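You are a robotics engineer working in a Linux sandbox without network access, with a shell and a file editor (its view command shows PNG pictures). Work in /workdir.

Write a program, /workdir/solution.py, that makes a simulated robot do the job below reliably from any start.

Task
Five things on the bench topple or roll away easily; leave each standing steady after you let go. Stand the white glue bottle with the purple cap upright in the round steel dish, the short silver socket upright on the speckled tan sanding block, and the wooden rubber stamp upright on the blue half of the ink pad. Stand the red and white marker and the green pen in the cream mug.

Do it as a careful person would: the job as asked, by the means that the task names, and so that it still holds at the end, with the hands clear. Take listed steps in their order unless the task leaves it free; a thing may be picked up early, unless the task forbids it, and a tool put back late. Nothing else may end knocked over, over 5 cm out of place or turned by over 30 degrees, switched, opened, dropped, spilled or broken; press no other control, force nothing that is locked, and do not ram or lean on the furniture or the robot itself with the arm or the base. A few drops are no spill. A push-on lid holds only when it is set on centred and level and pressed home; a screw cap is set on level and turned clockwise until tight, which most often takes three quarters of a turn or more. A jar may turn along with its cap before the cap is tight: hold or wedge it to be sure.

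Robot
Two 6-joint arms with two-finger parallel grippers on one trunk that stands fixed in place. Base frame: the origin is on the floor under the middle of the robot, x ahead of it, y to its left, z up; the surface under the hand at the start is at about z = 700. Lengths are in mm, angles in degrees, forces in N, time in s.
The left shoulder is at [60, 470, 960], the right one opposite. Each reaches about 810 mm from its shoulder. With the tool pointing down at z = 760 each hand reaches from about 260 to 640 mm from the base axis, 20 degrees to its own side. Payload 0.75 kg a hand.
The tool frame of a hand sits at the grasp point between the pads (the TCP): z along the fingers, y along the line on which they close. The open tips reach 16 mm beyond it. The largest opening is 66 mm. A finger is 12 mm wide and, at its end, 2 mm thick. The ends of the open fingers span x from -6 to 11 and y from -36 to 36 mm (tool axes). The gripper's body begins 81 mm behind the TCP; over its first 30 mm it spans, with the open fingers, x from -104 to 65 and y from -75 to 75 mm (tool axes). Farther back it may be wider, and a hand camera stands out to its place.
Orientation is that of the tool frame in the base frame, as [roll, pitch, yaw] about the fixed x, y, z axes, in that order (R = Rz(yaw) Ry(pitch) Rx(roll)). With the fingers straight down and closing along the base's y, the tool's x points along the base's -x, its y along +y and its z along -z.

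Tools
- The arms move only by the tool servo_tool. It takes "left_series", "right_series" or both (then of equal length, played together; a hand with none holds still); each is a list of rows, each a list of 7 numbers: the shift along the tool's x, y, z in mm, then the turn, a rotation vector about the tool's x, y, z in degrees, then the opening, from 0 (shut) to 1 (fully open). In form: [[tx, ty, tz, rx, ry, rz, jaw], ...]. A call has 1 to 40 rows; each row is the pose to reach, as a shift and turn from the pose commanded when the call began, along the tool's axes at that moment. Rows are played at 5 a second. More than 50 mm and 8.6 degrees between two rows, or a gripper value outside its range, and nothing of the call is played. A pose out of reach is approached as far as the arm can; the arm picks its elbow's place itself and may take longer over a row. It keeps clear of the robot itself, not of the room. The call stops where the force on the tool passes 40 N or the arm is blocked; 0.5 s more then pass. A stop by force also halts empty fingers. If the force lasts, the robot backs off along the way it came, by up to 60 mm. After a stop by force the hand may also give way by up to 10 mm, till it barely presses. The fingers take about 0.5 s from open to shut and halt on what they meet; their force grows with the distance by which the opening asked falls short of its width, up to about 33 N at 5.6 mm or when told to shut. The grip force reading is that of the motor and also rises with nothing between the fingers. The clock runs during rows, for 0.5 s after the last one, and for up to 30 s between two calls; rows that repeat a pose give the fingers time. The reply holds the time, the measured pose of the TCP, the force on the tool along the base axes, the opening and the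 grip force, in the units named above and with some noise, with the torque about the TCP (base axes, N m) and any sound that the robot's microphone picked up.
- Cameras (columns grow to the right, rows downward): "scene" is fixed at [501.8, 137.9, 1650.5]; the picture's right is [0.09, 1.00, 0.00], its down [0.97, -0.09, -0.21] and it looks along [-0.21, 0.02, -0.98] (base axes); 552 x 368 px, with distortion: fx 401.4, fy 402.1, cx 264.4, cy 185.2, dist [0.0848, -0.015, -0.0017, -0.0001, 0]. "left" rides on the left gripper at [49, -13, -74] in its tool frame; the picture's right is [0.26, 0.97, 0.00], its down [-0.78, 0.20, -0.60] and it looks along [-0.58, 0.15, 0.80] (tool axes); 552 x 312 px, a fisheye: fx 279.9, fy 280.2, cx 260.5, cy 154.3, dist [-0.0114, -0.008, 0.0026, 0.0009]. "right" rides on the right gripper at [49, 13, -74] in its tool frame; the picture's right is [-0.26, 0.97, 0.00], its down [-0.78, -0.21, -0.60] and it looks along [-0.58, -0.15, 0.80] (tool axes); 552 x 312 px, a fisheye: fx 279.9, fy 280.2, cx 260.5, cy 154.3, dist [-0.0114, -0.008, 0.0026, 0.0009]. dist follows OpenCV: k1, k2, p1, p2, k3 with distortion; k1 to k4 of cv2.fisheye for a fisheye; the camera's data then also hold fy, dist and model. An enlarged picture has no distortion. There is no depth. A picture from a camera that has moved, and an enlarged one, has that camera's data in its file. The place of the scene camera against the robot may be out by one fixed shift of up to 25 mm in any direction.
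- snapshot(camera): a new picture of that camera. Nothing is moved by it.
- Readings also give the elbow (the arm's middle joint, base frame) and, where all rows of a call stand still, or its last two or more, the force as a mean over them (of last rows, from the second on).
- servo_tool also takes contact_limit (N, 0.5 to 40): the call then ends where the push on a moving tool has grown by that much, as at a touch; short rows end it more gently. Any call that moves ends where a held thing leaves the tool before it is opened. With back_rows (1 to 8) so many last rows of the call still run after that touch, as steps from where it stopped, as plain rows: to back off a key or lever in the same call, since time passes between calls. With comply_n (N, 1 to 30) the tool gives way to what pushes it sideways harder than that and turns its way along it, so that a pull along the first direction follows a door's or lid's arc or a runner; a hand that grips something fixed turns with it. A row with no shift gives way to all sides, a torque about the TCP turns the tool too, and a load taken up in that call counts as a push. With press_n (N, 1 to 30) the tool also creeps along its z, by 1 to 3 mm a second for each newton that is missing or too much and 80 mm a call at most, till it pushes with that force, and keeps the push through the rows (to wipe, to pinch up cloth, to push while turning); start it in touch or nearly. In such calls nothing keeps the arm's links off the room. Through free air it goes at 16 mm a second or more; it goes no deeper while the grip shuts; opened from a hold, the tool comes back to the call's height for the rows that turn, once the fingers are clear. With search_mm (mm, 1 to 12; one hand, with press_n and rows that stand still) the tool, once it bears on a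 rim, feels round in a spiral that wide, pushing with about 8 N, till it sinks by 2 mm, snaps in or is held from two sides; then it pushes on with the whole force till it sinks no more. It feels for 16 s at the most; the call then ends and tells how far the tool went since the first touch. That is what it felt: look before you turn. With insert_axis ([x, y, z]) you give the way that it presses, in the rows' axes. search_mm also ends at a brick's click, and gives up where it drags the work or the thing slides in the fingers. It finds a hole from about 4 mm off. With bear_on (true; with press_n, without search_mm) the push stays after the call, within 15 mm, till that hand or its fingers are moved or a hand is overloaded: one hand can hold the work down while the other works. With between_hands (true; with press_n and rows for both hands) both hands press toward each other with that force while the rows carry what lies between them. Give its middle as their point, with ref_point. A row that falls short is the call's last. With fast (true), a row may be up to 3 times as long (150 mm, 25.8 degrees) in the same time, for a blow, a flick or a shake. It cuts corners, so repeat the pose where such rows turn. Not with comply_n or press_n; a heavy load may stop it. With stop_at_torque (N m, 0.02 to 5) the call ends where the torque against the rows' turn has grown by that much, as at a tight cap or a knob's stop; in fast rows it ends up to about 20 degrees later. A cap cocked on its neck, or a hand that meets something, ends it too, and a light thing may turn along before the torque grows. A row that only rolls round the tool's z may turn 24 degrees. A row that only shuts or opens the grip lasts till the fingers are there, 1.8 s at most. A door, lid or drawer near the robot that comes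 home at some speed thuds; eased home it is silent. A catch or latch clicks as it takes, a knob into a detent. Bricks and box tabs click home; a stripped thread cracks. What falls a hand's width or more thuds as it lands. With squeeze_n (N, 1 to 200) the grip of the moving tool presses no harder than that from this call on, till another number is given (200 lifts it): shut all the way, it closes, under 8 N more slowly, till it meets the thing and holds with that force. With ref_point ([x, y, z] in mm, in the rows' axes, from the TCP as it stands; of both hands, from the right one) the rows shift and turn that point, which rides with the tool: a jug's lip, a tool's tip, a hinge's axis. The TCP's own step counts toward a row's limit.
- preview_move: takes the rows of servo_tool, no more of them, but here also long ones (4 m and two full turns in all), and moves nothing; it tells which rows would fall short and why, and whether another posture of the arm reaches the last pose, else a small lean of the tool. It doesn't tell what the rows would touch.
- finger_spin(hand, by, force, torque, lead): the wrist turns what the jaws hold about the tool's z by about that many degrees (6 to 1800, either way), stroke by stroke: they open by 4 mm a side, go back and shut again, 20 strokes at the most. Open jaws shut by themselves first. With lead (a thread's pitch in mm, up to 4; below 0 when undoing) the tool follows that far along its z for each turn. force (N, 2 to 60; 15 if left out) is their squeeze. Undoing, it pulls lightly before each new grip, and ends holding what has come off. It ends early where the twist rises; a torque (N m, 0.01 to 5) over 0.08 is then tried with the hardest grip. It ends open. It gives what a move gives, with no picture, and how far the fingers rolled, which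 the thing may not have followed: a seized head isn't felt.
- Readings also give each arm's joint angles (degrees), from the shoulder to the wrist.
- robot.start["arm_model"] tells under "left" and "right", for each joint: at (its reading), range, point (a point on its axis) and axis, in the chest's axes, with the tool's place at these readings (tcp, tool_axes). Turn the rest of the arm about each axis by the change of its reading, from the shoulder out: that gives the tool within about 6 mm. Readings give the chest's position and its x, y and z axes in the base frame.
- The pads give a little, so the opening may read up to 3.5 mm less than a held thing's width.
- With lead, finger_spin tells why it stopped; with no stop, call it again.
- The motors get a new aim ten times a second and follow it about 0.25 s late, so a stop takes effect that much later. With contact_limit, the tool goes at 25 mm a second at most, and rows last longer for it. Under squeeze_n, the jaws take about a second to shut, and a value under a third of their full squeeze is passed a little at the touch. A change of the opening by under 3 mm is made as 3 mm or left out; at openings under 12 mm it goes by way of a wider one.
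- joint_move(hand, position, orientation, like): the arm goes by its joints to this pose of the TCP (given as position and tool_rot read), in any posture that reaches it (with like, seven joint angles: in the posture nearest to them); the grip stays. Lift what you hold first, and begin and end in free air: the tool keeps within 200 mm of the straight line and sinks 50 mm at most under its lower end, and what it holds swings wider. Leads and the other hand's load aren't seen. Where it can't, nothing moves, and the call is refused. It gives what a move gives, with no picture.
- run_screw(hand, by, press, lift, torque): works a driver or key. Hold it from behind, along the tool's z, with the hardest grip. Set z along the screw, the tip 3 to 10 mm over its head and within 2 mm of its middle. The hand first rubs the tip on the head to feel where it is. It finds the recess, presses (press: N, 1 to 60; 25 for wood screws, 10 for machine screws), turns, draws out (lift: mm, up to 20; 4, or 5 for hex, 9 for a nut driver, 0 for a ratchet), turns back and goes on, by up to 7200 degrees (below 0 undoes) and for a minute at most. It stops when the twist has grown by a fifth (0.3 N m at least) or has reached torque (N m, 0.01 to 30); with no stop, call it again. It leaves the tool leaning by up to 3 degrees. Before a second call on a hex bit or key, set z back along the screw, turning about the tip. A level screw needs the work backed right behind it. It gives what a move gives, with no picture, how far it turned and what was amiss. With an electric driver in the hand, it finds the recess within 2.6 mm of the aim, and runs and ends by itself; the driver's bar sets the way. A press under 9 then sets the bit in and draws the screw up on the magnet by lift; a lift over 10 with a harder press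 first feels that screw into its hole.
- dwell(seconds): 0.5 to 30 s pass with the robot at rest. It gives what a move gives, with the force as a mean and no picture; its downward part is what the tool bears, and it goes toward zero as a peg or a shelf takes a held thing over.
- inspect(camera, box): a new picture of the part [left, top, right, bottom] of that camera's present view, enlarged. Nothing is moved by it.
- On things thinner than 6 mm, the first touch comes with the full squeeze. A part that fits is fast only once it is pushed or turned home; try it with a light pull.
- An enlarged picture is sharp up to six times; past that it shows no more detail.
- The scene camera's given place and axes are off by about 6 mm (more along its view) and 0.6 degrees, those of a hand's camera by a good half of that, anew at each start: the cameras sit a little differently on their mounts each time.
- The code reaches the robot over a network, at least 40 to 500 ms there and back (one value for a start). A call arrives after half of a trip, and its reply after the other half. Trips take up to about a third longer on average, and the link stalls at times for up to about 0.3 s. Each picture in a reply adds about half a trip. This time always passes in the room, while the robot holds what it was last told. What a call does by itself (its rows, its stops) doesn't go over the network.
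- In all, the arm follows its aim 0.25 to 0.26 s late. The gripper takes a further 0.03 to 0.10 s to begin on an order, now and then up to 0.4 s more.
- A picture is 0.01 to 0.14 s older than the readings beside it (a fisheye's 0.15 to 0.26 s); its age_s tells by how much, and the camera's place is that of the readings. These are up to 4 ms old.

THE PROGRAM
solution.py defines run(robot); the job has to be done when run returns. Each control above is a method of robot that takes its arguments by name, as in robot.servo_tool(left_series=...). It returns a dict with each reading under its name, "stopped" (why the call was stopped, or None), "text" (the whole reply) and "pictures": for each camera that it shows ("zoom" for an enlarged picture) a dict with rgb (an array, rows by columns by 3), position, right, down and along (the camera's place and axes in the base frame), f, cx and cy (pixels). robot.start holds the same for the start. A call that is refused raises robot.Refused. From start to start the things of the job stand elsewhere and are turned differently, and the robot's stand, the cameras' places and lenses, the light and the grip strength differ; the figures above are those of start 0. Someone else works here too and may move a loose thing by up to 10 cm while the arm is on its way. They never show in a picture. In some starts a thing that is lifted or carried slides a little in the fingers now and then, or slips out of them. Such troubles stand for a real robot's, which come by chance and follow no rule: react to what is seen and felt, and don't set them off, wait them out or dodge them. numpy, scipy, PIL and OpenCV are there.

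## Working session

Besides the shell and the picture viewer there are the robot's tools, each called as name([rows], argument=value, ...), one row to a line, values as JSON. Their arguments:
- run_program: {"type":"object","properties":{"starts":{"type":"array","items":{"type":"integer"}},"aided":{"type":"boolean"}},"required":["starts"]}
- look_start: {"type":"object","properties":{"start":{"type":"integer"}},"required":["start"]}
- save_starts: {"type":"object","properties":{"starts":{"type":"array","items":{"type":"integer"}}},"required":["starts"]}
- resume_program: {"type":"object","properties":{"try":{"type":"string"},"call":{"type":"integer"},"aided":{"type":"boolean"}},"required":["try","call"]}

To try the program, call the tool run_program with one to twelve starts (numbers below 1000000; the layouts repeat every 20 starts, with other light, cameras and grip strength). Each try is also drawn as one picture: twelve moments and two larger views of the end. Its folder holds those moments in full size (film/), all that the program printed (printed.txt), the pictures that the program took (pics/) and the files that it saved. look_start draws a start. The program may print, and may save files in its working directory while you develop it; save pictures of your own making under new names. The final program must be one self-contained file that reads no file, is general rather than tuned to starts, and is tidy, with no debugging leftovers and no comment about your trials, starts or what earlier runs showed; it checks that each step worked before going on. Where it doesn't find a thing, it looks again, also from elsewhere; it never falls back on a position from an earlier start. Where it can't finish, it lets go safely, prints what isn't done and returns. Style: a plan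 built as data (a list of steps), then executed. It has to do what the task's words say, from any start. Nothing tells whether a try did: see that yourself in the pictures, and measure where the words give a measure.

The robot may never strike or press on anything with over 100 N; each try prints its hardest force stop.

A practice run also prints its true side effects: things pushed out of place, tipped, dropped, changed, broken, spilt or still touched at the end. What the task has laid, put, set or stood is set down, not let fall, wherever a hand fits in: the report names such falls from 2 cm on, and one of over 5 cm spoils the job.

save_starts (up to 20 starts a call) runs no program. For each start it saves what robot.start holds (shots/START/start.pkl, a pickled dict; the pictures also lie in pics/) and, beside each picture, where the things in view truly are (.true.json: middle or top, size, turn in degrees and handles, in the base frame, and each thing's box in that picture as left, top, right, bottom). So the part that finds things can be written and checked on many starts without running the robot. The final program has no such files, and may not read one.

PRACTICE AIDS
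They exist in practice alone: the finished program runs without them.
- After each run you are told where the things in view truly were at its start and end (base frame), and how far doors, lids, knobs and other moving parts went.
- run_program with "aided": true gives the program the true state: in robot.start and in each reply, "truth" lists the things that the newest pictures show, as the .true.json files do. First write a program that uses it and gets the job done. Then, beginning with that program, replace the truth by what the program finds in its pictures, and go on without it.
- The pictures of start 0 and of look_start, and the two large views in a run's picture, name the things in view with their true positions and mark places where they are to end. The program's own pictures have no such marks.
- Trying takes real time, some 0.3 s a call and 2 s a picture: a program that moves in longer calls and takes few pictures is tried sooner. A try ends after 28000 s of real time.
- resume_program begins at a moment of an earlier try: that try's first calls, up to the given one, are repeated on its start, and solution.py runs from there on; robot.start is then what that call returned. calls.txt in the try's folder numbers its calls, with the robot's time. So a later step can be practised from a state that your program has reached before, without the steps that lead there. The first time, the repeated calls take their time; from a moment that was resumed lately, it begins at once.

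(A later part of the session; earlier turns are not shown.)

run_program(starts=[65,66,67,68,69,70,71,72,73,74])

```text
start 65: the program ran to its end; ended at 637 s after 323 calls; force stops 0; side effects: none; picture: runs/022_start65/film.png
truly, at the start (base frame, mm): glue bottle middle [570.0, -139.0, 787.0], turned -161.0 degrees; screw dish top [665.0, 113.0, 714.0], turned -45.0 degrees; 19 mm socket middle [403.0, 103.0, 714.0], turned 160.0 degrees; sanding block middle [601.0, 247.0, 715.0], turned -45.0 degrees; rubber stamp middle [436.0, 322.0, 739.0], turned -30.0 degrees; ink pad top [356.0, 278.0, 714.0], turned 127.0 degrees; marker pen middle [431.0, -6.0, 709.0], turned 27.0 degrees; mug middle [484.0, 192.0, 747.0], turned -67.0 degrees; pen middle [294.0, 103.0, 705.0], turned -24.0 degrees; ink pad middle [327.0, 256.0, 708.0], turned 127.0 degrees
truly, at the end (base frame, mm): glue bottle middle [666.0, 112.0, 801.0], turned -135.0 degrees; screw dish top [665.0, 113.0, 714.0], turned -45.0 degrees; 19 mm socket middle [603.0, 249.0, 744.0], turned 132.0 degrees; sanding block middle [601.0, 247.0, 715.0], turned -45.0 degrees; rubber stamp middle [357.0, 276.0, 753.0], turned -54.0 degrees; ink pad top [356.0, 278.0, 714.0], turned 127.0 degrees; marker pen middle [473.0, 194.0, 771.0], turned 58.0 degrees; mug middle [484.0, 192.0, 747.0], turned -67.0 degrees; pen middle [460.0, 207.0, 768.0], turned -115.0 degrees
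truly, parts that move: parts drawer slides from 0 (shut) to 330 (open) mm: 0 at the start, 0 to 0 on the way, 0 at the end; spare castor wheel turns from 0 (shut) to 360 (open) degrees: -0 at the start, -0 to -0 on the way, -0 at the end; spray bottle trigger turns from 0 (shut) to 20 (open) degrees: -0 at the start, -0 to -0 on the way, -0 at the end
done: all five things stand in their places
calls 323 time 633.8 real 1031

start 66: the program ran to its end; ended at 528 s after 274 calls; force stops 0; side effects: none; picture: runs/022_start66/film.png
truly, at the start (base frame, mm): glue bottle middle [308.0, -159.0, 787.0], turned -89.0 degrees; screw dish top [500.0, -40.0, 714.0], turned -90.0 degrees; 19 mm socket middle [342.0, 59.0, 714.0], turned 178.0 degrees; sanding block middle [550.0, 100.0, 715.0], turned -90.0 degrees; rubber stamp middle [538.0, 210.0, 739.0], turned 150.0 degrees; ink pad top [307.0, 434.0, 714.0], turned -103.0 degrees; marker pen middle [237.0, -31.0, 709.0], turned -85.0 degrees; mug middle [428.0, 143.0, 747.0], turned 174.0 degrees; pen middle [272.0, 179.0, 705.0], turned -161.0 degrees; spray bottle trigger middle [494.0, -266.0, 925.0], turned to -0.0 degrees (shut 0.0, open 20.0); steel parts dish middle [500.0, -40.0, 721.0], turned -90.0 degrees; spare plate screw middle [494.0, -142.0, 704.0], turned -70.0 degrees; spray bottle middle [530.0, -260.0, 835.0], turned 10.0 degrees; spare plate screw middle [478.0, -204.0, 704.0], turned 170.0 degrees; spare plate screw middle [524.0, -158.0, 704.0], turned 40.0 degrees; spare castor wheel middle [612.0, -195.0, 724.0], turned to -0.0 degrees (shut 0.0, open 360.0)
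truly, at the end (base frame, mm): glue bottle middle [511.0, -31.0, 801.0], turned -17.0 degrees; screw dish top [500.0, -40.0, 714.0], turned -90.0 degrees; 19 mm socket middle [553.0, 95.0, 744.0], turned 120.0 degrees; sanding block middle [550.0, 100.0, 715.0], turned -90.0 degrees; rubber stamp middle [308.0, 435.0, 753.0], turned 77.0 degrees; ink pad top [307.0, 434.0, 714.0], turned -103.0 degrees; marker pen middle [426.0, 131.0, 775.0], turned 5.0 degrees; mug middle [428.0, 143.0, 747.0], turned 174.0 degrees; pen middle [456.0, 136.0, 766.0], turned 106.0 degrees
truly, parts that move: spray bottle trigger turns from 0 (shut) to 20 (open) degrees: -0 at the start, -0 to -0 on the way, -0 at the end; spare castor wheel turns from 0 (shut) to 360 (open) degrees: -0 at the start, -0 to -0 on the way, -0 at the end; parts drawer slides from 0 (shut) to 330 (open) mm: 0 at the start, 0 to 0 on the way, 0 at the end; tool drawer slides from 0 (shut) to 330 (open) mm: 0 at the start, 0 to 0 on the way, 0 at the end
done: all five things stand in their places
calls 274 time 526.3 real 874

start 67: the program ran to its end; ended at 524 s after 267 calls; force stops 0; side effects: none; picture: runs/022_start67/film.png
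truly, at the start (base frame, mm): glue bottle middle [414.0, -279.0, 787.0], turned 20.0 degrees; screw dish top [550.0, -240.0, 714.0], turned -90.0 degrees; 19 mm socket middle [423.0, -181.0, 714.0], turned -107.0 degrees; sanding block middle [600.0, -100.0, 715.0], turned -90.0 degrees; rubber stamp middle [575.0, 55.0, 739.0], turned 122.0 degrees; ink pad top [471.0, 132.0, 714.0], turned 92.0 degrees; marker pen middle [298.0, -234.0, 709.0], turned 94.0 degrees; mug middle [417.0, -75.0, 747.0], turned -177.0 degrees; pen middle [399.0, -2.0, 705.0], turned 4.0 degrees; spray bottle trigger middle [544.0, -466.0, 925.0], turned to -0.0 degrees (shut 0.0, open 20.0); ink pad middle [435.0, 131.0, 708.0], turned 92.0 degrees; steel parts dish middle [550.0, -240.0, 721.0], turned -90.0 degrees; spare plate screw middle [543.0, -342.0, 704.0], turned -70.0 degrees; spray bottle middle [580.0, -460.0, 835.0], turned 10.0 degrees; spare plate screw middle [528.0, -404.0, 704.0], turned 170.0 degrees; spare plate screw middle [574.0, -358.0, 704.0], turned 40.0 degrees
truly, at the end (base frame, mm): glue bottle middle [554.0, -239.0, 801.0], turned 24.0 degrees; screw dish top [550.0, -240.0, 714.0], turned -90.0 degrees; 19 mm socket middle [602.0, -100.0, 744.0], turned -93.0 degrees; sanding block middle [600.0, -100.0, 715.0], turned -90.0 degrees; rubber stamp middle [472.0, 132.0, 753.0], turned 91.0 degrees; ink pad top [471.0, 132.0, 714.0], turned 92.0 degrees; marker pen middle [448.0, -77.0, 771.0], turned -18.0 degrees; mug middle [417.0, -75.0, 747.0], turned -177.0 degrees; pen middle [440.0, -90.0, 768.0], turned 169.0 degrees
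truly, parts that move: spray bottle trigger turns from 0 (shut) to 20 (open) degrees: -0 at the start, -0 to -0 on the way, -0 at the end; parts drawer slides from 0 (shut) to 330 (open) mm: 0 at the start, 0 to 0 on the way, 0 at the end; spare castor wheel turns from 0 (shut) to 360 (open) degrees: -0 at the start, -0 to -0 on the way, -0 at the end; tool drawer slides from 0 (shut) to 330 (open) mm: 0 at the start, 0 to 0 on the way, 0 at the end
done: all five things stand in their places
calls 267 time 522.4 real 811

start 68: the program ran to its end; ended at 645 s after 276 calls; force stops 0; side effects: none; picture: runs/022_start68/film.png
truly, at the start (base frame, mm): glue bottle middle [349.0, -73.0, 787.0], turned -34.0 degrees; screw dish top [550.0, 10.0, 714.0], turned -90.0 degrees; 19 mm socket middle [388.0, 130.0, 714.0], turned 137.0 degrees; sanding block middle [600.0, 150.0, 715.0], turned -90.0 degrees; rubber stamp middle [526.0, 344.0, 739.0], turned -61.0 degrees; ink pad top [387.0, 359.0, 714.0], turned 56.0 degrees; marker pen middle [377.0, 79.0, 709.0], turned -4.0 degrees; mug middle [486.0, 184.0, 747.0], turned 176.0 degrees; pen middle [283.0, 200.0, 705.0], turned -110.0 degrees; spray bottle trigger middle [544.0, -216.0, 925.0], turned to -0.0 degrees (shut 0.0, open 20.0); spray bottle middle [580.0, -210.0, 835.0], turned 10.0 degrees; spare plate screw middle [544.0, -92.0, 704.0], turned -70.0 degrees; steel parts dish middle [550.0, 10.0, 721.0], turned -90.0 degrees; spare plate screw middle [528.0, -154.0, 704.0], turned 170.0 degrees; spare plate screw middle [574.0, -108.0, 704.0], turned 40.0 degrees; ink pad middle [357.0, 379.0, 708.0], turned 56.0 degrees
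truly, at the end (base frame, mm): glue bottle middle [547.0, 8.0, 801.0], turned 23.0 degrees; screw dish top [550.0, 10.0, 714.0], turned -90.0 degrees; 19 mm socket middle [604.0, 163.0, 744.0], turned -150.0 degrees; sanding block middle [601.0, 149.0, 715.0], turned -90.0 degrees; rubber stamp middle [388.0, 358.0, 753.0], turned -126.0 degrees; ink pad top [387.0, 359.0, 714.0], turned 56.0 degrees; marker pen middle [507.0, 201.0, 772.0], turned -106.0 degrees; mug middle [486.0, 184.0, 747.0], turned 176.0 degrees; pen middle [518.0, 186.0, 766.0], turned -113.0 degrees
truly, parts that move: spray bottle trigger turns from 0 (shut) to 20 (open) degrees: -0 at the start, -0 to -0 on the way, -0 at the end; spare castor wheel turns from 0 (shut) to 360 (open) degrees: -0 at the start, -0 to -0 on the way, -0 at the end; parts drawer slides from 0 (shut) to 330 (open) mm: 0 at the start, 0 to 0 on the way, 0 at the end; tool drawer slides from 0 (shut) to 330 (open) mm: 0 at the start, 0 to 0 on the way, 0 at the end
done: all five things stand in their places
calls 276 time 640.0 real 917

start 69: the program ran to its end; ended at 630 s after 300 calls; force stops 0; side effects: none; picture: runs/022_start69/film.png
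truly, at the start (base frame, mm): glue bottle middle [340.0, -284.0, 787.0], turned -76.0 degrees; screw dish top [550.0, -240.0, 714.0], turned -90.0 degrees; 19 mm socket middle [445.0, -289.0, 714.0], turned 74.0 degrees; sanding block middle [600.0, -100.0, 715.0], turned -90.0 degrees; rubber stamp middle [543.0, 113.0, 739.0], turned 55.0 degrees; ink pad top [397.0, 209.0, 714.0], turned -157.0 degrees; marker pen middle [305.0, -129.0, 709.0], turned 157.0 degrees; mug middle [495.0, -71.0, 747.0], turned 102.0 degrees; pen middle [270.0, 54.0, 705.0], turned -99.0 degrees; ink pad middle [411.0, 176.0, 708.0], turned -157.0 degrees; spray bottle trigger middle [544.0, -466.0, 925.0], turned to -0.0 degrees (shut 0.0, open 20.0); steel parts dish middle [550.0, -240.0, 721.0], turned -90.0 degrees
truly, at the end (base frame, mm): glue bottle middle [553.0, -237.0, 801.0], turned -86.0 degrees; screw dish top [550.0, -240.0, 714.0], turned -90.0 degrees; 19 mm socket middle [606.0, -117.0, 744.0], turned 119.0 degrees; sanding block middle [600.0, -100.0, 715.0], turned -90.0 degrees; rubber stamp middle [398.0, 205.0, 753.0], turned 25.0 degrees; ink pad top [397.0, 209.0, 714.0], turned -157.0 degrees; marker pen middle [512.0, -93.0, 770.0], turned -16.0 degrees; mug middle [495.0, -71.0, 747.0], turned 102.0 degrees; pen middle [520.0, -76.0, 773.0], turned 156.0 degrees
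truly, parts that move: spray bottle trigger turns from 0 (shut) to 20 (open) degrees: -0 at the start, -0 to -0 on the way, -0 at the end; parts drawer slides from 0 (shut) to 330 (open) mm: 0 at the start, 0 to 0 on the way, 0 at the end; spare castor wheel turns from 0 (shut) to 360 (open) degrees: -0 at the start, -0 to -0 on the way, -0 at the end; tool drawer slides from 0 (shut) to 330 (open) mm: 0 at the start, 0 to 0 on the way, 0 at the end
marker to mug: the marker isn't where it was
done: all five things stand in their places
calls 300 time 627.4 real 948

start 70: the program ran to its end; ended at 522 s after 277 calls; force stops 0; side effects: none; picture: runs/022_start70/film.png
truly, at the start (base frame, mm): glue bottle middle [276.0, -343.0, 787.0], turned 144.0 degrees; screw dish top [500.0, -290.0, 714.0], turned -90.0 degrees; 19 mm socket middle [339.0, -185.0, 714.0], turned 96.0 degrees; sanding block middle [550.0, -150.0, 715.0], turned -90.0 degrees; rubber stamp middle [502.0, 37.0, 739.0], turned -143.0 degrees; ink pad top [357.0, 113.0, 714.0], turned 90.0 degrees; marker pen middle [244.0, -184.0, 709.0], turned -34.0 degrees; mug middle [418.0, -82.0, 747.0], turned -163.0 degrees; pen middle [258.0, -101.0, 705.0], turned -13.0 degrees; spray bottle trigger middle [494.0, -516.0, 925.0], turned to -0.0 degrees (shut 0.0, open 20.0); ink pad middle [321.0, 113.0, 708.0], turned 90.0 degrees; spray bottle middle [530.0, -510.0, 835.0], turned 10.0 degrees; spare plate screw middle [493.0, -392.0, 704.0], turned -70.0 degrees; spare plate screw middle [478.0, -454.0, 704.0], turned 170.0 degrees; spare plate screw middle [524.0, -408.0, 704.0], turned 40.0 degrees; steel parts dish middle [500.0, -290.0, 721.0], turned -90.0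 degrees
truly, at the end (base frame, mm): glue bottle middle [505.0, -288.0, 801.0], turned 129.0 degrees; screw dish top [500.0, -290.0, 714.0], turned -90.0 degrees; 19 mm socket middle [550.0, -151.0, 744.0], turned -27.0 degrees; sanding block middle [550.0, -150.0, 715.0], turned -90.0 degrees; rubber stamp middle [358.0, 112.0, 753.0], turned -88.0 degrees; ink pad top [357.0, 113.0, 714.0], turned 90.0 degrees; marker pen middle [449.0, -79.0, 772.0], turned -5.0 degrees; mug middle [418.0, -82.0, 747.0], turned -163.0 degrees; pen middle [440.0, -91.0, 767.0], turned -17.0 degrees
truly, parts that move: spray bottle trigger turns from 0 (shut) to 20 (open) degrees: -0 at the start, -0 to -0 on the way, -0 at the end; parts drawer slides from 0 (shut) to 330 (open) mm: 0 at the start, 0 to 0 on the way, 0 at the end; spare castor wheel turns from 0 (shut) to 360 (open) degrees: -0 at the start, -0 to -0 on the way, -0 at the end; tool drawer slides from 0 (shut) to 330 (open) mm: 0 at the start, 0 to 0 on the way, 0 at the end
done: all five things stand in their places
calls 277 time 519.5 real 854

start 71: the program ran to its end; ended at 595 s after 295 calls; force stops 0; side effects: none; picture: runs/022_start71/film.png
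truly, at the start (base frame, mm): glue bottle middle [334.0, -290.0, 787.0], turned 85.0 degrees; screw dish top [500.0, -290.0, 714.0], turned -90.0 degrees; 19 mm socket middle [373.0, -199.0, 714.0], turned 62.0 degrees; sanding block middle [550.0, -150.0, 715.0], turned -90.0 degrees; rubber stamp middle [562.0, -21.0, 739.0], turned -155.0 degrees; ink pad top [398.0, 138.0, 714.0], turned -58.0 degrees; marker pen middle [277.0, -253.0, 709.0], turned -86.0 degrees; mug middle [395.0, -47.0, 747.0], turned -27.0 degrees; pen middle [265.0, -11.0, 705.0], turned -80.0 degrees; ink pad middle [429.0, 157.0, 708.0], turned -58.0 degrees; steel parts dish middle [500.0, -290.0, 721.0], turned -90.0 degrees; spare plate screw middle [493.0, -392.0, 704.0], turned -70.0 degrees; worn castor middle [691.0, 126.0, 1229.0], turned -90.0 degrees; worn castor wheel middle [691.0, 123.0, 1245.0], turned to -0.0 degrees (shut 0.0, open 360.0); spray bottle middle [530.0, -510.0, 835.0], turned 10.0 degrees; spare plate screw middle [524.0, -408.0, 704.0], turned 40.0 degrees
truly, at the end (base frame, mm): glue bottle middle [505.0, -288.0, 801.0], turned 74.0 degrees; screw dish top [500.0, -290.0, 714.0], turned -90.0 degrees; 19 mm socket middle [551.0, -150.0, 744.0], turned 135.0 degrees; sanding block middle [550.0, -150.0, 715.0], turned -90.0 degrees; rubber stamp middle [399.0, 138.0, 753.0], turned 125.0 degrees; ink pad top [398.0, 138.0, 714.0], turned -58.0 degrees; marker pen middle [393.0, -42.0, 771.0], turned -4.0 degrees; mug middle [395.0, -47.0, 747.0], turned -27.0 degrees; pen middle [399.0, -26.0, 774.0], turned -15.0 degrees
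truly, parts that move: worn castor wheel turns from 0 (shut) to 360 (open) degrees: -0 at the start, -0 to -0 on the way, -0 at the end; parts drawer slides from 0 (shut) to 330 (open) mm: 0 at the start, 0 to 0 on the way, 0 at the end; spare castor wheel turns from 0 (shut) to 360 (open) degrees: -0 at the start, -0 to -0 on the way, -0 at the end; tool drawer slides from 0 (shut) to 330 (open) mm: 0 at the start, 0 to 0 on the way, 0 at the end
done: all five things stand in their places
calls 295 time 594.4 real 932

start 72: the program ran to its end; ended at 514 s after 279 calls; force stops 0; side effects: none; picture: runs/022_start72/film.png
truly, at the start (base frame, mm): glue bottle middle [317.0, -282.0, 787.0], turned 119.0 degrees; screw dish top [550.0, -240.0, 714.0], turned -90.0 degrees; 19 mm socket middle [434.0, -250.0, 714.0], turned -68.0 degrees; sanding block middle [600.0, -100.0, 715.0], turned -90.0 degrees; rubber stamp middle [510.0, 46.0, 739.0], turned -140.0 degrees; ink pad top [488.0, 201.0, 714.0], turned 125.0 degrees; marker pen middle [389.0, -171.0, 709.0], turned 164.0 degrees; mug middle [424.0, -59.0, 747.0], turned 20.0 degrees; pen middle [287.0, -49.0, 705.0], turned -89.0 degrees; ink pad middle [458.0, 180.0, 708.0], turned 125.0 degrees; steel parts dish middle [550.0, -240.0, 721.0], turned -90.0 degrees; parts drawer middle [417.0, -170.0, 591.0], slid to 0.0 (shut 0.0, open 330.0)
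truly, at the end (base frame, mm): glue bottle middle [553.0, -240.0, 801.0], turned 123.0 degrees; screw dish top [550.0, -240.0, 714.0], turned -90.0 degrees; 19 mm socket middle [597.0, -97.0, 744.0], turned -8.0 degrees; sanding block middle [600.0, -100.0, 715.0], turned -90.0 degrees; rubber stamp middle [489.0, 199.0, 753.0], turned -57.0 degrees; ink pad top [488.0, 201.0, 714.0], turned 125.0 degrees; marker pen middle [409.0, -50.0, 772.0], turned 103.0 degrees; mug middle [424.0, -59.0, 747.0], turned 20.0 degrees; pen middle [395.0, -57.0, 767.0], turned 97.0 degrees
truly, parts that move: parts drawer slides from 0 (shut) to 330 (open) mm: 0 at the start, 0 to 0 on the way, 0 at the end; spare castor wheel turns from 0 (shut) to 360 (open) degrees: -0 at the start, -0 to -0 on the way, -0 at the end; spray bottle trigger turns from 0 (shut) to 20 (open) degrees: -0 at the start, -0 to -0 on the way, -0 at the end; tool drawer slides from 0 (shut) to 330 (open) mm: 0 at the start, 0 to 0 on the way, 0 at the end; lever keeper screw turns from 0 (shut) to 1080 (open) degrees: 0 at the start, 0 to 0 on the way, 0 at the end
done: all five things stand in their places
calls 279 time 512.5 real 841

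start 73: the program ran to its end; ended at 747 s after 329 calls; force stops 0; side effects: none; picture: runs/022_start73/film.png
truly, at the start (base frame, mm): glue bottle middle [378.0, -66.0, 787.0], turned -37.0 degrees; screw dish top [512.0, 5.0, 714.0], turned 1.0 degrees; 19 mm socket middle [486.0, 183.0, 714.0], turned -97.0 degrees; sanding block middle [600.0, 150.0, 715.0], turned -90.0 degrees; rubber stamp middle [575.0, 336.0, 739.0], turned 4.0 degrees; ink pad top [400.0, 388.0, 714.0], turned -74.0 degrees; marker pen middle [375.0, 51.0, 709.0], turned 90.0 degrees; mug middle [418.0, 210.0, 747.0], turned -88.0 degrees; pen middle [264.0, 281.0, 705.0], turned -86.0 degrees; steel parts dish middle [512.0, 5.0, 721.0], turned 1.0 degrees; ink pad middle [435.0, 398.0, 708.0], turned -74.0 degrees; spray bottle trigger middle [544.0, -216.0, 925.0], turned to -0.0 degrees (shut 0.0, open 20.0); spare plate screw middle [544.0, -92.0, 704.0], turned -70.0 degrees; spare plate screw middle [528.0, -154.0, 704.0], turned 170.0 degrees; parts drawer middle [417.0, 80.0, 591.0], slid to 0.0 (shut 0.0, open 330.0); spray bottle middle [580.0, -210.0, 835.0], turned 10.0 degrees
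truly, at the end (base frame, mm): glue bottle middle [510.0, 2.0, 801.0], turned -32.0 degrees; screw dish top [512.0, 5.0, 714.0], turned 1.0 degrees; 19 mm socket middle [601.0, 163.0, 744.0], turned 52.0 degrees; sanding block middle [600.0, 150.0, 715.0], turned -90.0 degrees; rubber stamp middle [405.0, 387.0, 753.0], turned -74.0 degrees; ink pad top [400.0, 388.0, 714.0], turned -74.0 degrees; marker pen middle [331.0, 255.0, 771.0], turned 169.0 degrees; mug middle [345.0, 238.0, 747.0], turned -89.0 degrees; pen middle [338.0, 270.0, 768.0], turned -2.0 degrees
truly, parts that move: spray bottle trigger turns from 0 (shut) to 20 (open) degrees: -0 at the start, -0 to -0 on the way, -0 at the end; parts drawer slides from 0 (shut) to 330 (open) mm: 0 at the start, 0 to 0 on the way, 0 at the end; spare castor wheel turns from 0 (shut) to 360 (open) degrees: -0 at the start, -0 to -0 on the way, -0 at the end; tool drawer slides from 0 (shut) to 330 (open) mm: 0 at the start, 0 to 0 on the way, 0 at the end; raised staple slides from 0 (shut) to 4 (open) mm: 0 at the start, 0 to 0 on the way, 0 at the end
done: all five things stand in their places
calls 329 time 743.1 real 1103

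start 74: the program ran to its end; ended at 615 s after 327 calls; force stops 0; side effects: none; picture: runs/022_start74/film.png
truly, at the start (base frame, mm): glue bottle middle [270.0, -348.0, 787.0], turned 36.0 degrees; screw dish top [500.0, -240.0, 714.0], turned -90.0 degrees; 19 mm socket middle [384.0, -301.0, 714.0], turned -73.0 degrees; sanding block middle [550.0, -100.0, 715.0], turned -90.0 degrees; rubber stamp middle [503.0, 70.0, 739.0], turned 99.0 degrees; ink pad top [375.0, 228.0, 714.0], turned -164.0 degrees; marker pen middle [325.0, -92.0, 709.0], turned 83.0 degrees; mug middle [419.0, -82.0, 747.0], turned 65.0 degrees; pen middle [247.0, 2.0, 705.0], turned 121.0 degrees; ink pad middle [385.0, 193.0, 708.0], turned -164.0 degrees; spray bottle trigger middle [494.0, -466.0, 925.0], turned to -0.0 degrees (shut 0.0, open 20.0); steel parts dish middle [500.0, -240.0, 721.0], turned -90.0 degrees; spray bottle middle [530.0, -460.0, 835.0], turned 10.0 degrees; spare plate screw middle [493.0, -342.0, 704.0], turned -70.0 degrees; spare plate screw middle [478.0, -404.0, 704.0], turned 170.0 degrees; cross-head screwdriver middle [753.0, 6.0, 711.0], turned -22.0 degrees
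truly, at the end (base frame, mm): glue bottle middle [504.0, -237.0, 801.0], turned 32.0 degrees; screw dish top [500.0, -240.0, 714.0], turned -90.0 degrees; 19 mm socket middle [552.0, -99.0, 744.0], turned -103.0 degrees; sanding block middle [550.0, -100.0, 715.0], turned -90.0 degrees; rubber stamp middle [377.0, 227.0, 753.0], turned -164.0 degrees; ink pad top [375.0, 228.0, 714.0], turned -164.0 degrees; marker pen middle [404.0, -91.0, 768.0], turned 151.0 degrees; mug middle [419.0, -82.0, 747.0], turned 65.0 degrees; pen middle [410.0, -56.0, 799.0], turned 146.0 degrees
truly, parts that move: spray bottle trigger turns from 0 (shut) to 20 (open) degrees: -0 at the start, -0 to -0 on the way, -0 at the end; worn castor wheel turns from 0 (shut) to 360 (open) degrees: -0 at the start, -0 to -0 on the way, -0 at the end; parts drawer slides from 0 (shut) to 330 (open) mm: 0 at the start, 0 to 0 on the way, 0 at the end; spare castor wheel turns from 0 (shut) to 360 (open) degrees: -0 at the start, -0 to -0 on the way, -0 at the end; tool drawer slides from 0 (shut) to 330 (open) mm: 0 at the start, 0 to 0 on the way, 0 at the end
pen to mug: no arm has a clear way to do it
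pen to mug: no arm has a clear way to do it
pen to mug: no arm has a clear way to do it
pen to mug: no arm has a clear way to do it
pen to mug: no arm has a clear way to do it
pen to mug: no arm has a clear way to do it
pen to mug: no arm has a clear way to do it
pen to mug: no arm has a clear way to do it
not done: the pen isn't standing on or in the mug
calls 327 time 515.5 real 1018
```

```bash
cd /workdir; grep -n "plan_move pen" runs/022_start74/trace.txt | head -3; awk '/plan_move marker/{f=1} f' runs/022_start74/trace.txt | grep -v -E "believe|verdict .* scene None" | cut -c1-220 | head -120; ls runs/022_start74 runs/022_start74/film
```

```text
236:[211] plan_move pen->mug right cost 4.7 tilt 23>-49 q [55 46 94 33 40 -91] [62 50 70 -56 76 -62]
[155] plan_move marker->mug left cost 2.0 tilt 30>-54 q [-55 53 78 -44 32 76] [-65 49 75 73 30 84]
[156] set_fingers 38 -> 37.4
[158] follow l p40 at [327 -3 797] miss [0.3 0.5 0.8] dq [0.03 -0.08 -0.12 0.51 0.29 -0.28] h [1 1 -1 -1 -1 1] gap 37.4 F [-10 11 5]
[159] verdict marker hand True score 0.79 shown 1.00 d [-0.3 -1.2 0.0]
[160] follow l p12 at [324 -25 763] miss [0.3 -0.1 1.0] dq [0.01 -0.21 0.31 -0.43 -0.41 0.51] h [-1 1 -1 -1 -1 1] gap 37.4 F [-10 14 6]
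[161] verdict marker hand True score 0.78 shown 1.00 d [-0.3 -0.3 0.0]
[162] verdict block scene True score 0.92 shown 0.67 d [0.0 -0.9 0.0]
[162] verdict pen scene True score 0.72 shown 1.00 d [0.3 -0.3 0.0]
[162] verdict socket scene True score 0.90 shown 1.00 d [-0.0 0.2 0.0]
[163] follow l p12 at [322 -39 737] miss [0.3 -0.4 -0.5] dq [0.01 0.09 -0.02 -0.26 -0.17 -0.17] h [-1 1 -1 -1 -1 -1] gap 37.4 F [-8 10 7]
[164] verdict marker hand True score 0.75 shown 1.00 d [0.6 0.3 0.0]
[165] follow l p12 at [320 -49 725] miss [-0.7 0.8 -0.2] dq [-0.13 -0.19 0.34 0.44 -0.32 -0.21] h [-1 1 -1 1 1 -1] gap 37.4 F [-9 15 7]
[166] look FAILED
[167] spot marker 0.04 0.89 [421 -95 775] z-0.88
[170] felt [0.6 -4.6 -2.3] z 718.4
[171] touch_down 0.1 after [-1.1 0.6 0.3]
[172] set_fingers 9 -> 18.9
[173] set_fingers 0.0 -> 18.9
[174] follow l p12 touch at [319 -47 731] miss [-0.7 1.5 -1.4] dq [0.01 0.03 0.13 0.30 0.15 -0.47] h [0 -1 1 1 1 -1] gap 18.9 F [9 -12 -12]
[175] look FAILED
[176] verdict block scene True score 0.92 shown 0.74 d [0.0 -0.6 0.0]
[176] verdict dish scene True score 0.34 shown 0.19 d [-0.3 0.8 0.0]
[176] verdict pen scene True score 0.72 shown 0.97 d [0.3 -0.6 0.0]
[176] verdict socket scene True score 0.92 shown 1.00 d [-0.1 0.0 0.0]
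[177] follow l p28 at [318 -46 789] miss [-0.5 0.7 -1.8] dq [-0.00 0.18 -0.05 0.13 0.16 0.05] h [1 -1 1 1 1 -1] gap 18.9 F [9 -13 -10]
[178] follow l p28 at [402 -86 1003] miss [1.5 -0.8 5.6] dq [0.09 0.01 -0.99 -0.60 0.52 0.08] h [-1 -1 -1 1 1 1] gap 18.9 F [3 -4 -7]
[179] follow l p28 at [400 -86 936] miss [-0.4 -0.8 -1.7] dq [-0.03 0.28 -0.33 -0.55 0.12 0.58] h [-1 1 1 1 -1 -1] gap 18.9 F [0 -2 6]
[180] verdict mug hand True score 0.58 shown 0.33 d [-2.2 0.0 0.0]
[181] verdict block scene True score 0.89 shown 0.95 d [0.3 -0.6 0.0]
[181] verdict dish scene True score 0.81 shown 0.63 d [0.3 0.1 0.0]
[181] verdict bottle scene True score 0.86 shown 1.00 d [0.0 0.0 0.0]
[181] verdict socket scene True score 0.91 shown 1.00 d [0.1 -0.1 0.0]
[182] follow l p12 at [400 -85 929] miss [0.4 -0.1 0.8] dq [0.00 -0.03 0.03 0.42 -0.04 -0.37] h [-1 1 -1 1 -1 -1] gap 18.9 F [-7 15 3]
[183] verdict mug hand True score 0.55 shown 0.31 d [-1.3 1.0 0.0]
[184] follow l p12 at [399 -85 850] miss [-1.4 0.3 -1.4] dq [0.01 -0.12 0.45 0.18 -0.48 -0.11] h [-1 1 1 1 -1 -1] gap 18.9 F [-0 -3 5]
[185] verdict mug hand None score 0.23 shown 0.13 d [-5.0 -8.7 0.0]
[186] spot mug 0.33 0.66 [597 -174 748] z1.00
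[186] spot mug 0.20 0.28 [722 -446 748] z1.00
[187] felt [-0.5 -2.7 -0.9] z 848.2
[197] touch_down None after [-0.6 2.0 -6.5]
[198] set_fingers 31 -> 30.8
[199] follow l p12 touch at [337 -46 873] miss [0.4 -0.3 0.7] dq [0.10 -0.09 0.18 0.78 -0.30 -0.56] h [-1 -1 1 1 1 -1] gap 30.8 F [7 -17 -8]
[200] set_fingers 50.8 -> 50.8
[201] follow l p40 at [336 -46 904] miss [-0.5 -0.4 0.9] dq [-0.10 -0.08 0.11 0.55 0.05 -0.87] h [-1 -1 -1 -1 1 1] gap 50.8 F [2 -1 -10]
[203] follow l p40 at [43 273 1075] miss [0.1 -0.7 -0.0] dq [0.15 -0.00 0.00 -0.10 -0.20 0.14] h [-1 -1 1 -1 1 -1] gap 50.8 F [1 -12 6]
[211] spot marker 0.48 0.81 [389 -102 774] z-0.85
[211] survey pad[365 227 707] block[539 -100 715] mug[402 -97 748] dish[489 -238 721] pen[237 1 705] bottle[495 -237 802] socket[541 -98 744] stamp[368 226 752] marker[389 -102 774]
[211] plan_move pen->mug right cost 4.7 tilt 23>-49 q [55 46 94 33 40 -91] [62 50 70 -56 76 -62]
[212] set_fingers 30 -> 29.7
[214] follow r p40 at [278 -68 832] miss [-1.1 -0.8 0.9] dq [-0.03 -0.29 0.38 0.32 -0.05 -0.25] h [-1 1 -1 1 -1 -1] gap 29.7 F [-8 -7 5]
[215] follow r p40 at [279 -69 801] miss [0.2 -1.8 0.1] dq [-0.11 -0.12 0.12 -0.31 0.22 0.14] h [-1 1 1 1 -1 -1] gap 29.7 F [3 4 6]
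[216] verdict pen hand True score 0.78 shown 1.00 d [0.3 -0.6 0.0]
[217] follow r p12 at [271 -54 764] miss [-0.7 1.0 -0.3] dq [0.08 0.10 -0.06 0.29 -0.04 0.01] h [1 1 -1 1 -1 -1] gap 29.7 F [-8 -11 5]
[218] verdict pen hand True score 0.79 shown 1.00 d [-0.6 1.2 0.0]
[219] verdict block scene True score 0.92 shown 0.67 d [0.0 -0.9 0.0]
[219] verdict socket scene True score 0.90 shown 1.00 d [-0.1 0.1 0.0]
[220] follow r p12 at [266 -45 738] miss [1.1 -0.5 -0.7] dq [-0.17 0.14 -0.12 0.03 0.10 0.25] h [1 1 -1 1 -1 -1] gap 29.7 F [-9 -12 7]
[221] verdict pen hand True score 0.79 shown 1.00 d [0.3 -1.2 0.0]
[222] follow r p12 at [262 -39 725] miss [0.1 -0.6 -0.5] dq [0.06 -0.04 0.13 -0.31 -0.24 0.36] h [1 1 -1 1 -1 -1] gap 29.7 F [-7 -13 7]
[223] verdict pen hand True score 0.79 shown 1.00 d [-0.0 0.9 0.0]
[224] felt [-0.2 -2.1 -0.3] z 721.5
[226] felt [-0.6 -5.2 -1.5] z 719.3
[227] touch_down 1.1 after [0.9 -1.6 1.0]
[228] set_fingers 1 -> 10.8
[229] set_fingers 0.0 -> 10.8
[230] follow r p12 touch at [262 -38 735] miss [0.3 0.8 0.6] dq [-0.01 -0.03 -0.05 0.24 -0.04 -0.85] h [0 -1 1 -1 1 1] gap 10.8 F [9 13 -11]
[232] verdict pad scene True score 0.51 shown 0.29 d [0.0 0.0 0.0]
[232] verdict block scene True score 0.89 shown 0.48 d [0.0 -0.6 0.0]
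[233] follow r p28 at [264 -38 835] miss [1.1 0.9 0.1] dq [0.00 -0.06 0.10 0.08 -0.55 -0.36] h [1 -1 -1 -1 1 1] gap 10.8 F [0 -1 -10]
[235] follow r p28 at [418 -85 1000] miss [-1.0 -0.6 -1.8] dq [0.02 0.09 0.10 0.21 0.22 0.26] h [1 1 -1 -1 1 1] gap 10.8 F [1 2 2]
[236] follow r p28 at [419 -82 945] miss [-0.1 1.5 3.6] dq [0.09 0.03 -0.77 0.09 0.51 -0.24] h [-1 1 1 -1 -1 1] gap 8.8 F [2 5 7]
[237] verdict mug hand None score 0.00 shown 0.00 d [0.0 0.0 0.0]
[238] spot mug 0.34 0.66 [597 -173 748] z1.00
[238] spot mug 0.00 1.00 [0 0 48] z1.00
[239] verdict block scene True score 0.89 shown 0.55 d [-0.3 -0.6 0.0]
[239] verdict dish scene True score 0.71 shown 0.45 d [0.8 -0.4 0.0]
[239] verdict bottle scene True score 0.86 shown 1.00 d [0.0 0.0 0.0]
[239] verdict socket scene True score 0.91 shown 1.00 d [0.1 -0.2 0.0]
[240] follow r p12 at [418 -84 932] miss [-0.8 -0.0 -0.1] dq [0.09 -0.04 0.14 -0.07 0.05 -0.11] h [-1 1 1 -1 -1 1] gap 8.8 F [1 4 5]
[241] verdict mug hand None score 0.00 shown 0.00 d [0.0 0.0 0.0]
[242] spot mug 0.33 0.66 [597 -173 748] z1.00
[242] spot mug 0.00 1.00 [0 0 48] z1.00
[243] follow r p12 at [420 -83 858] miss [0.5 1.3 2.0] dq [-0.03 -0.17 -0.23 0.19 -0.10 -0.25] h [-1 1 1 -1 -1 1] gap 8.8 F [1 4 6]
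[244] verdict mug hand None score 0.00 shown 0.00 d [0.0 0.0 0.0]
[245] spot mug 0.33 0.66 [597 -174 748] z1.00
[245] spot mug 0.00 1.00 [0 0 48] z1.00
[246] felt [0.2 -3.0 -0.3] z 854.6
[258] touch_down None after [2.2 1.7 -6.8]
[259] set_fingers 23 -> 22.8
[260] follow r p12 touch at [362 -48 883] miss [0.3 -0.1 1.7] dq [-0.06 -0.18 -0.05 0.10 0.06 -0.01] h [1 -1 -1 1 1 -1] gap 22.8 F [-0 -5 -8]
[261] set_fingers 42.8 -> 42.7
[263] follow r p40 at [17 -272 1077] miss [-0.1 -2.0 -2.7] dq [-0.02 0.03 0.48 0.10 0.19 0.19] h [1 -1 1 1 1 1] gap 42.7 F [0 12 8]
[271] spot marker 1.25 0.76 [393 -88 774] z0.85
[271] spot pen 0.54 0.63 [465 -105 705] z0.00
[271] survey pad[365 227 707] block[539 -100 715] mug[402 -97 748] dish[489 -238 721] bottle[495 -237 802] socket[541 -98 744] stamp[369 226 752] marker[393 -88 774] pen[465 -105 705]
[271] plan_move EXC Setback('no arm has a clear way to do it')
[278] survey pad[365 227 707] block[540 -100 715] mug[402 -97 748] dish[489 -238 721] bottle[495 -237 802] socket[541 -98 744] stamp[368 226 752] marker[393 -89 774] pen[466 -106 705]
[278] plan_move EXC Setback('no arm has a clear way to do it')
[285] survey pad[365 227 707] block[539 -100 715] mug[402 -97 748] dish[489 -238 721] bottle[495 -237 802] socket[541 -98 744] stamp[369 226 752] marker[393 -89 774] pen[466 -105 705]
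[285] plan_move EXC Setback('no arm has a clear way to do it')
[292] survey pad[365 227 707] block[539 -100 715] mug[402 -97 748] dish[489 -238 721] bottle[495 -237 802] socket[541 -98 744] stamp[368 226 752] marker[393 -89 774] pen[466 -106 705]
[292] plan_move EXC Setback('no arm has a clear way to do it')
[299] survey pad[365 227 707] block[539 -100 715] mug[402 -97 748] dish[489 -239 721] bottle[495 -237 802] socket[541 -98 744] stamp[369 226 752] marker[393 -89 774] pen[466 -106 705]
[299] plan_move EXC Setback('no arm has a clear way to do it')
[306] survey pad[365 227 707] block[539 -100 715] mug[402 -97 748] dish[489 -238 721] bottle[495 -237 802] socket[541 -98 744] stamp[368 226 752] marker[393 -89 774] pen[466 -105 705]
[306] plan_move EXC Setback('no arm has a clear way to do it')
[313] spot pen 0.53 0.63 [466 -105 705] z0.00
[313] survey pad[365 227 707] block[539 -100 715] mug[402 -97 748] dish[489 -238 721] bottle[495 -237 802] socket[541 -98 744] stamp[369 226 752] marker[393 -89 774] pen[465 -105 705]
[313] plan_move EXC Setback('no arm has a clear way to do it')
[320] survey pad[365 227 707] block[539 -100 715] mug[402 -97 748] dish[489 -238 721] bottle[495 -237 802] socket[541 -98 744] stamp[368 226 752] marker[393 -89 774] pen[466 -105 705]
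[320] plan_move EXC Setback('no arm has a clear way to do it')
[327] survey pad[365 227 707] block[539 -100 715] mug[402 -97 748] dish[489 -238 721] bottle[495 -237 802] socket[541 -98 744] stamp[369 226 752] marker[393 -89 774] pen[465 -105 705]
runs/022_start74:
calls.txt
film
film.png
log.pkl
pics
printed.txt
solution.py
trace.txt

runs/022_start74/film:
00_0s.png
01_37s.png
02_66s.png
03_90s.png
04_119s.png
05_153s.png
06_206s.png
07_256s.png
08_326s.png
09_409s.png
10_512s.png
11_615s.png
```

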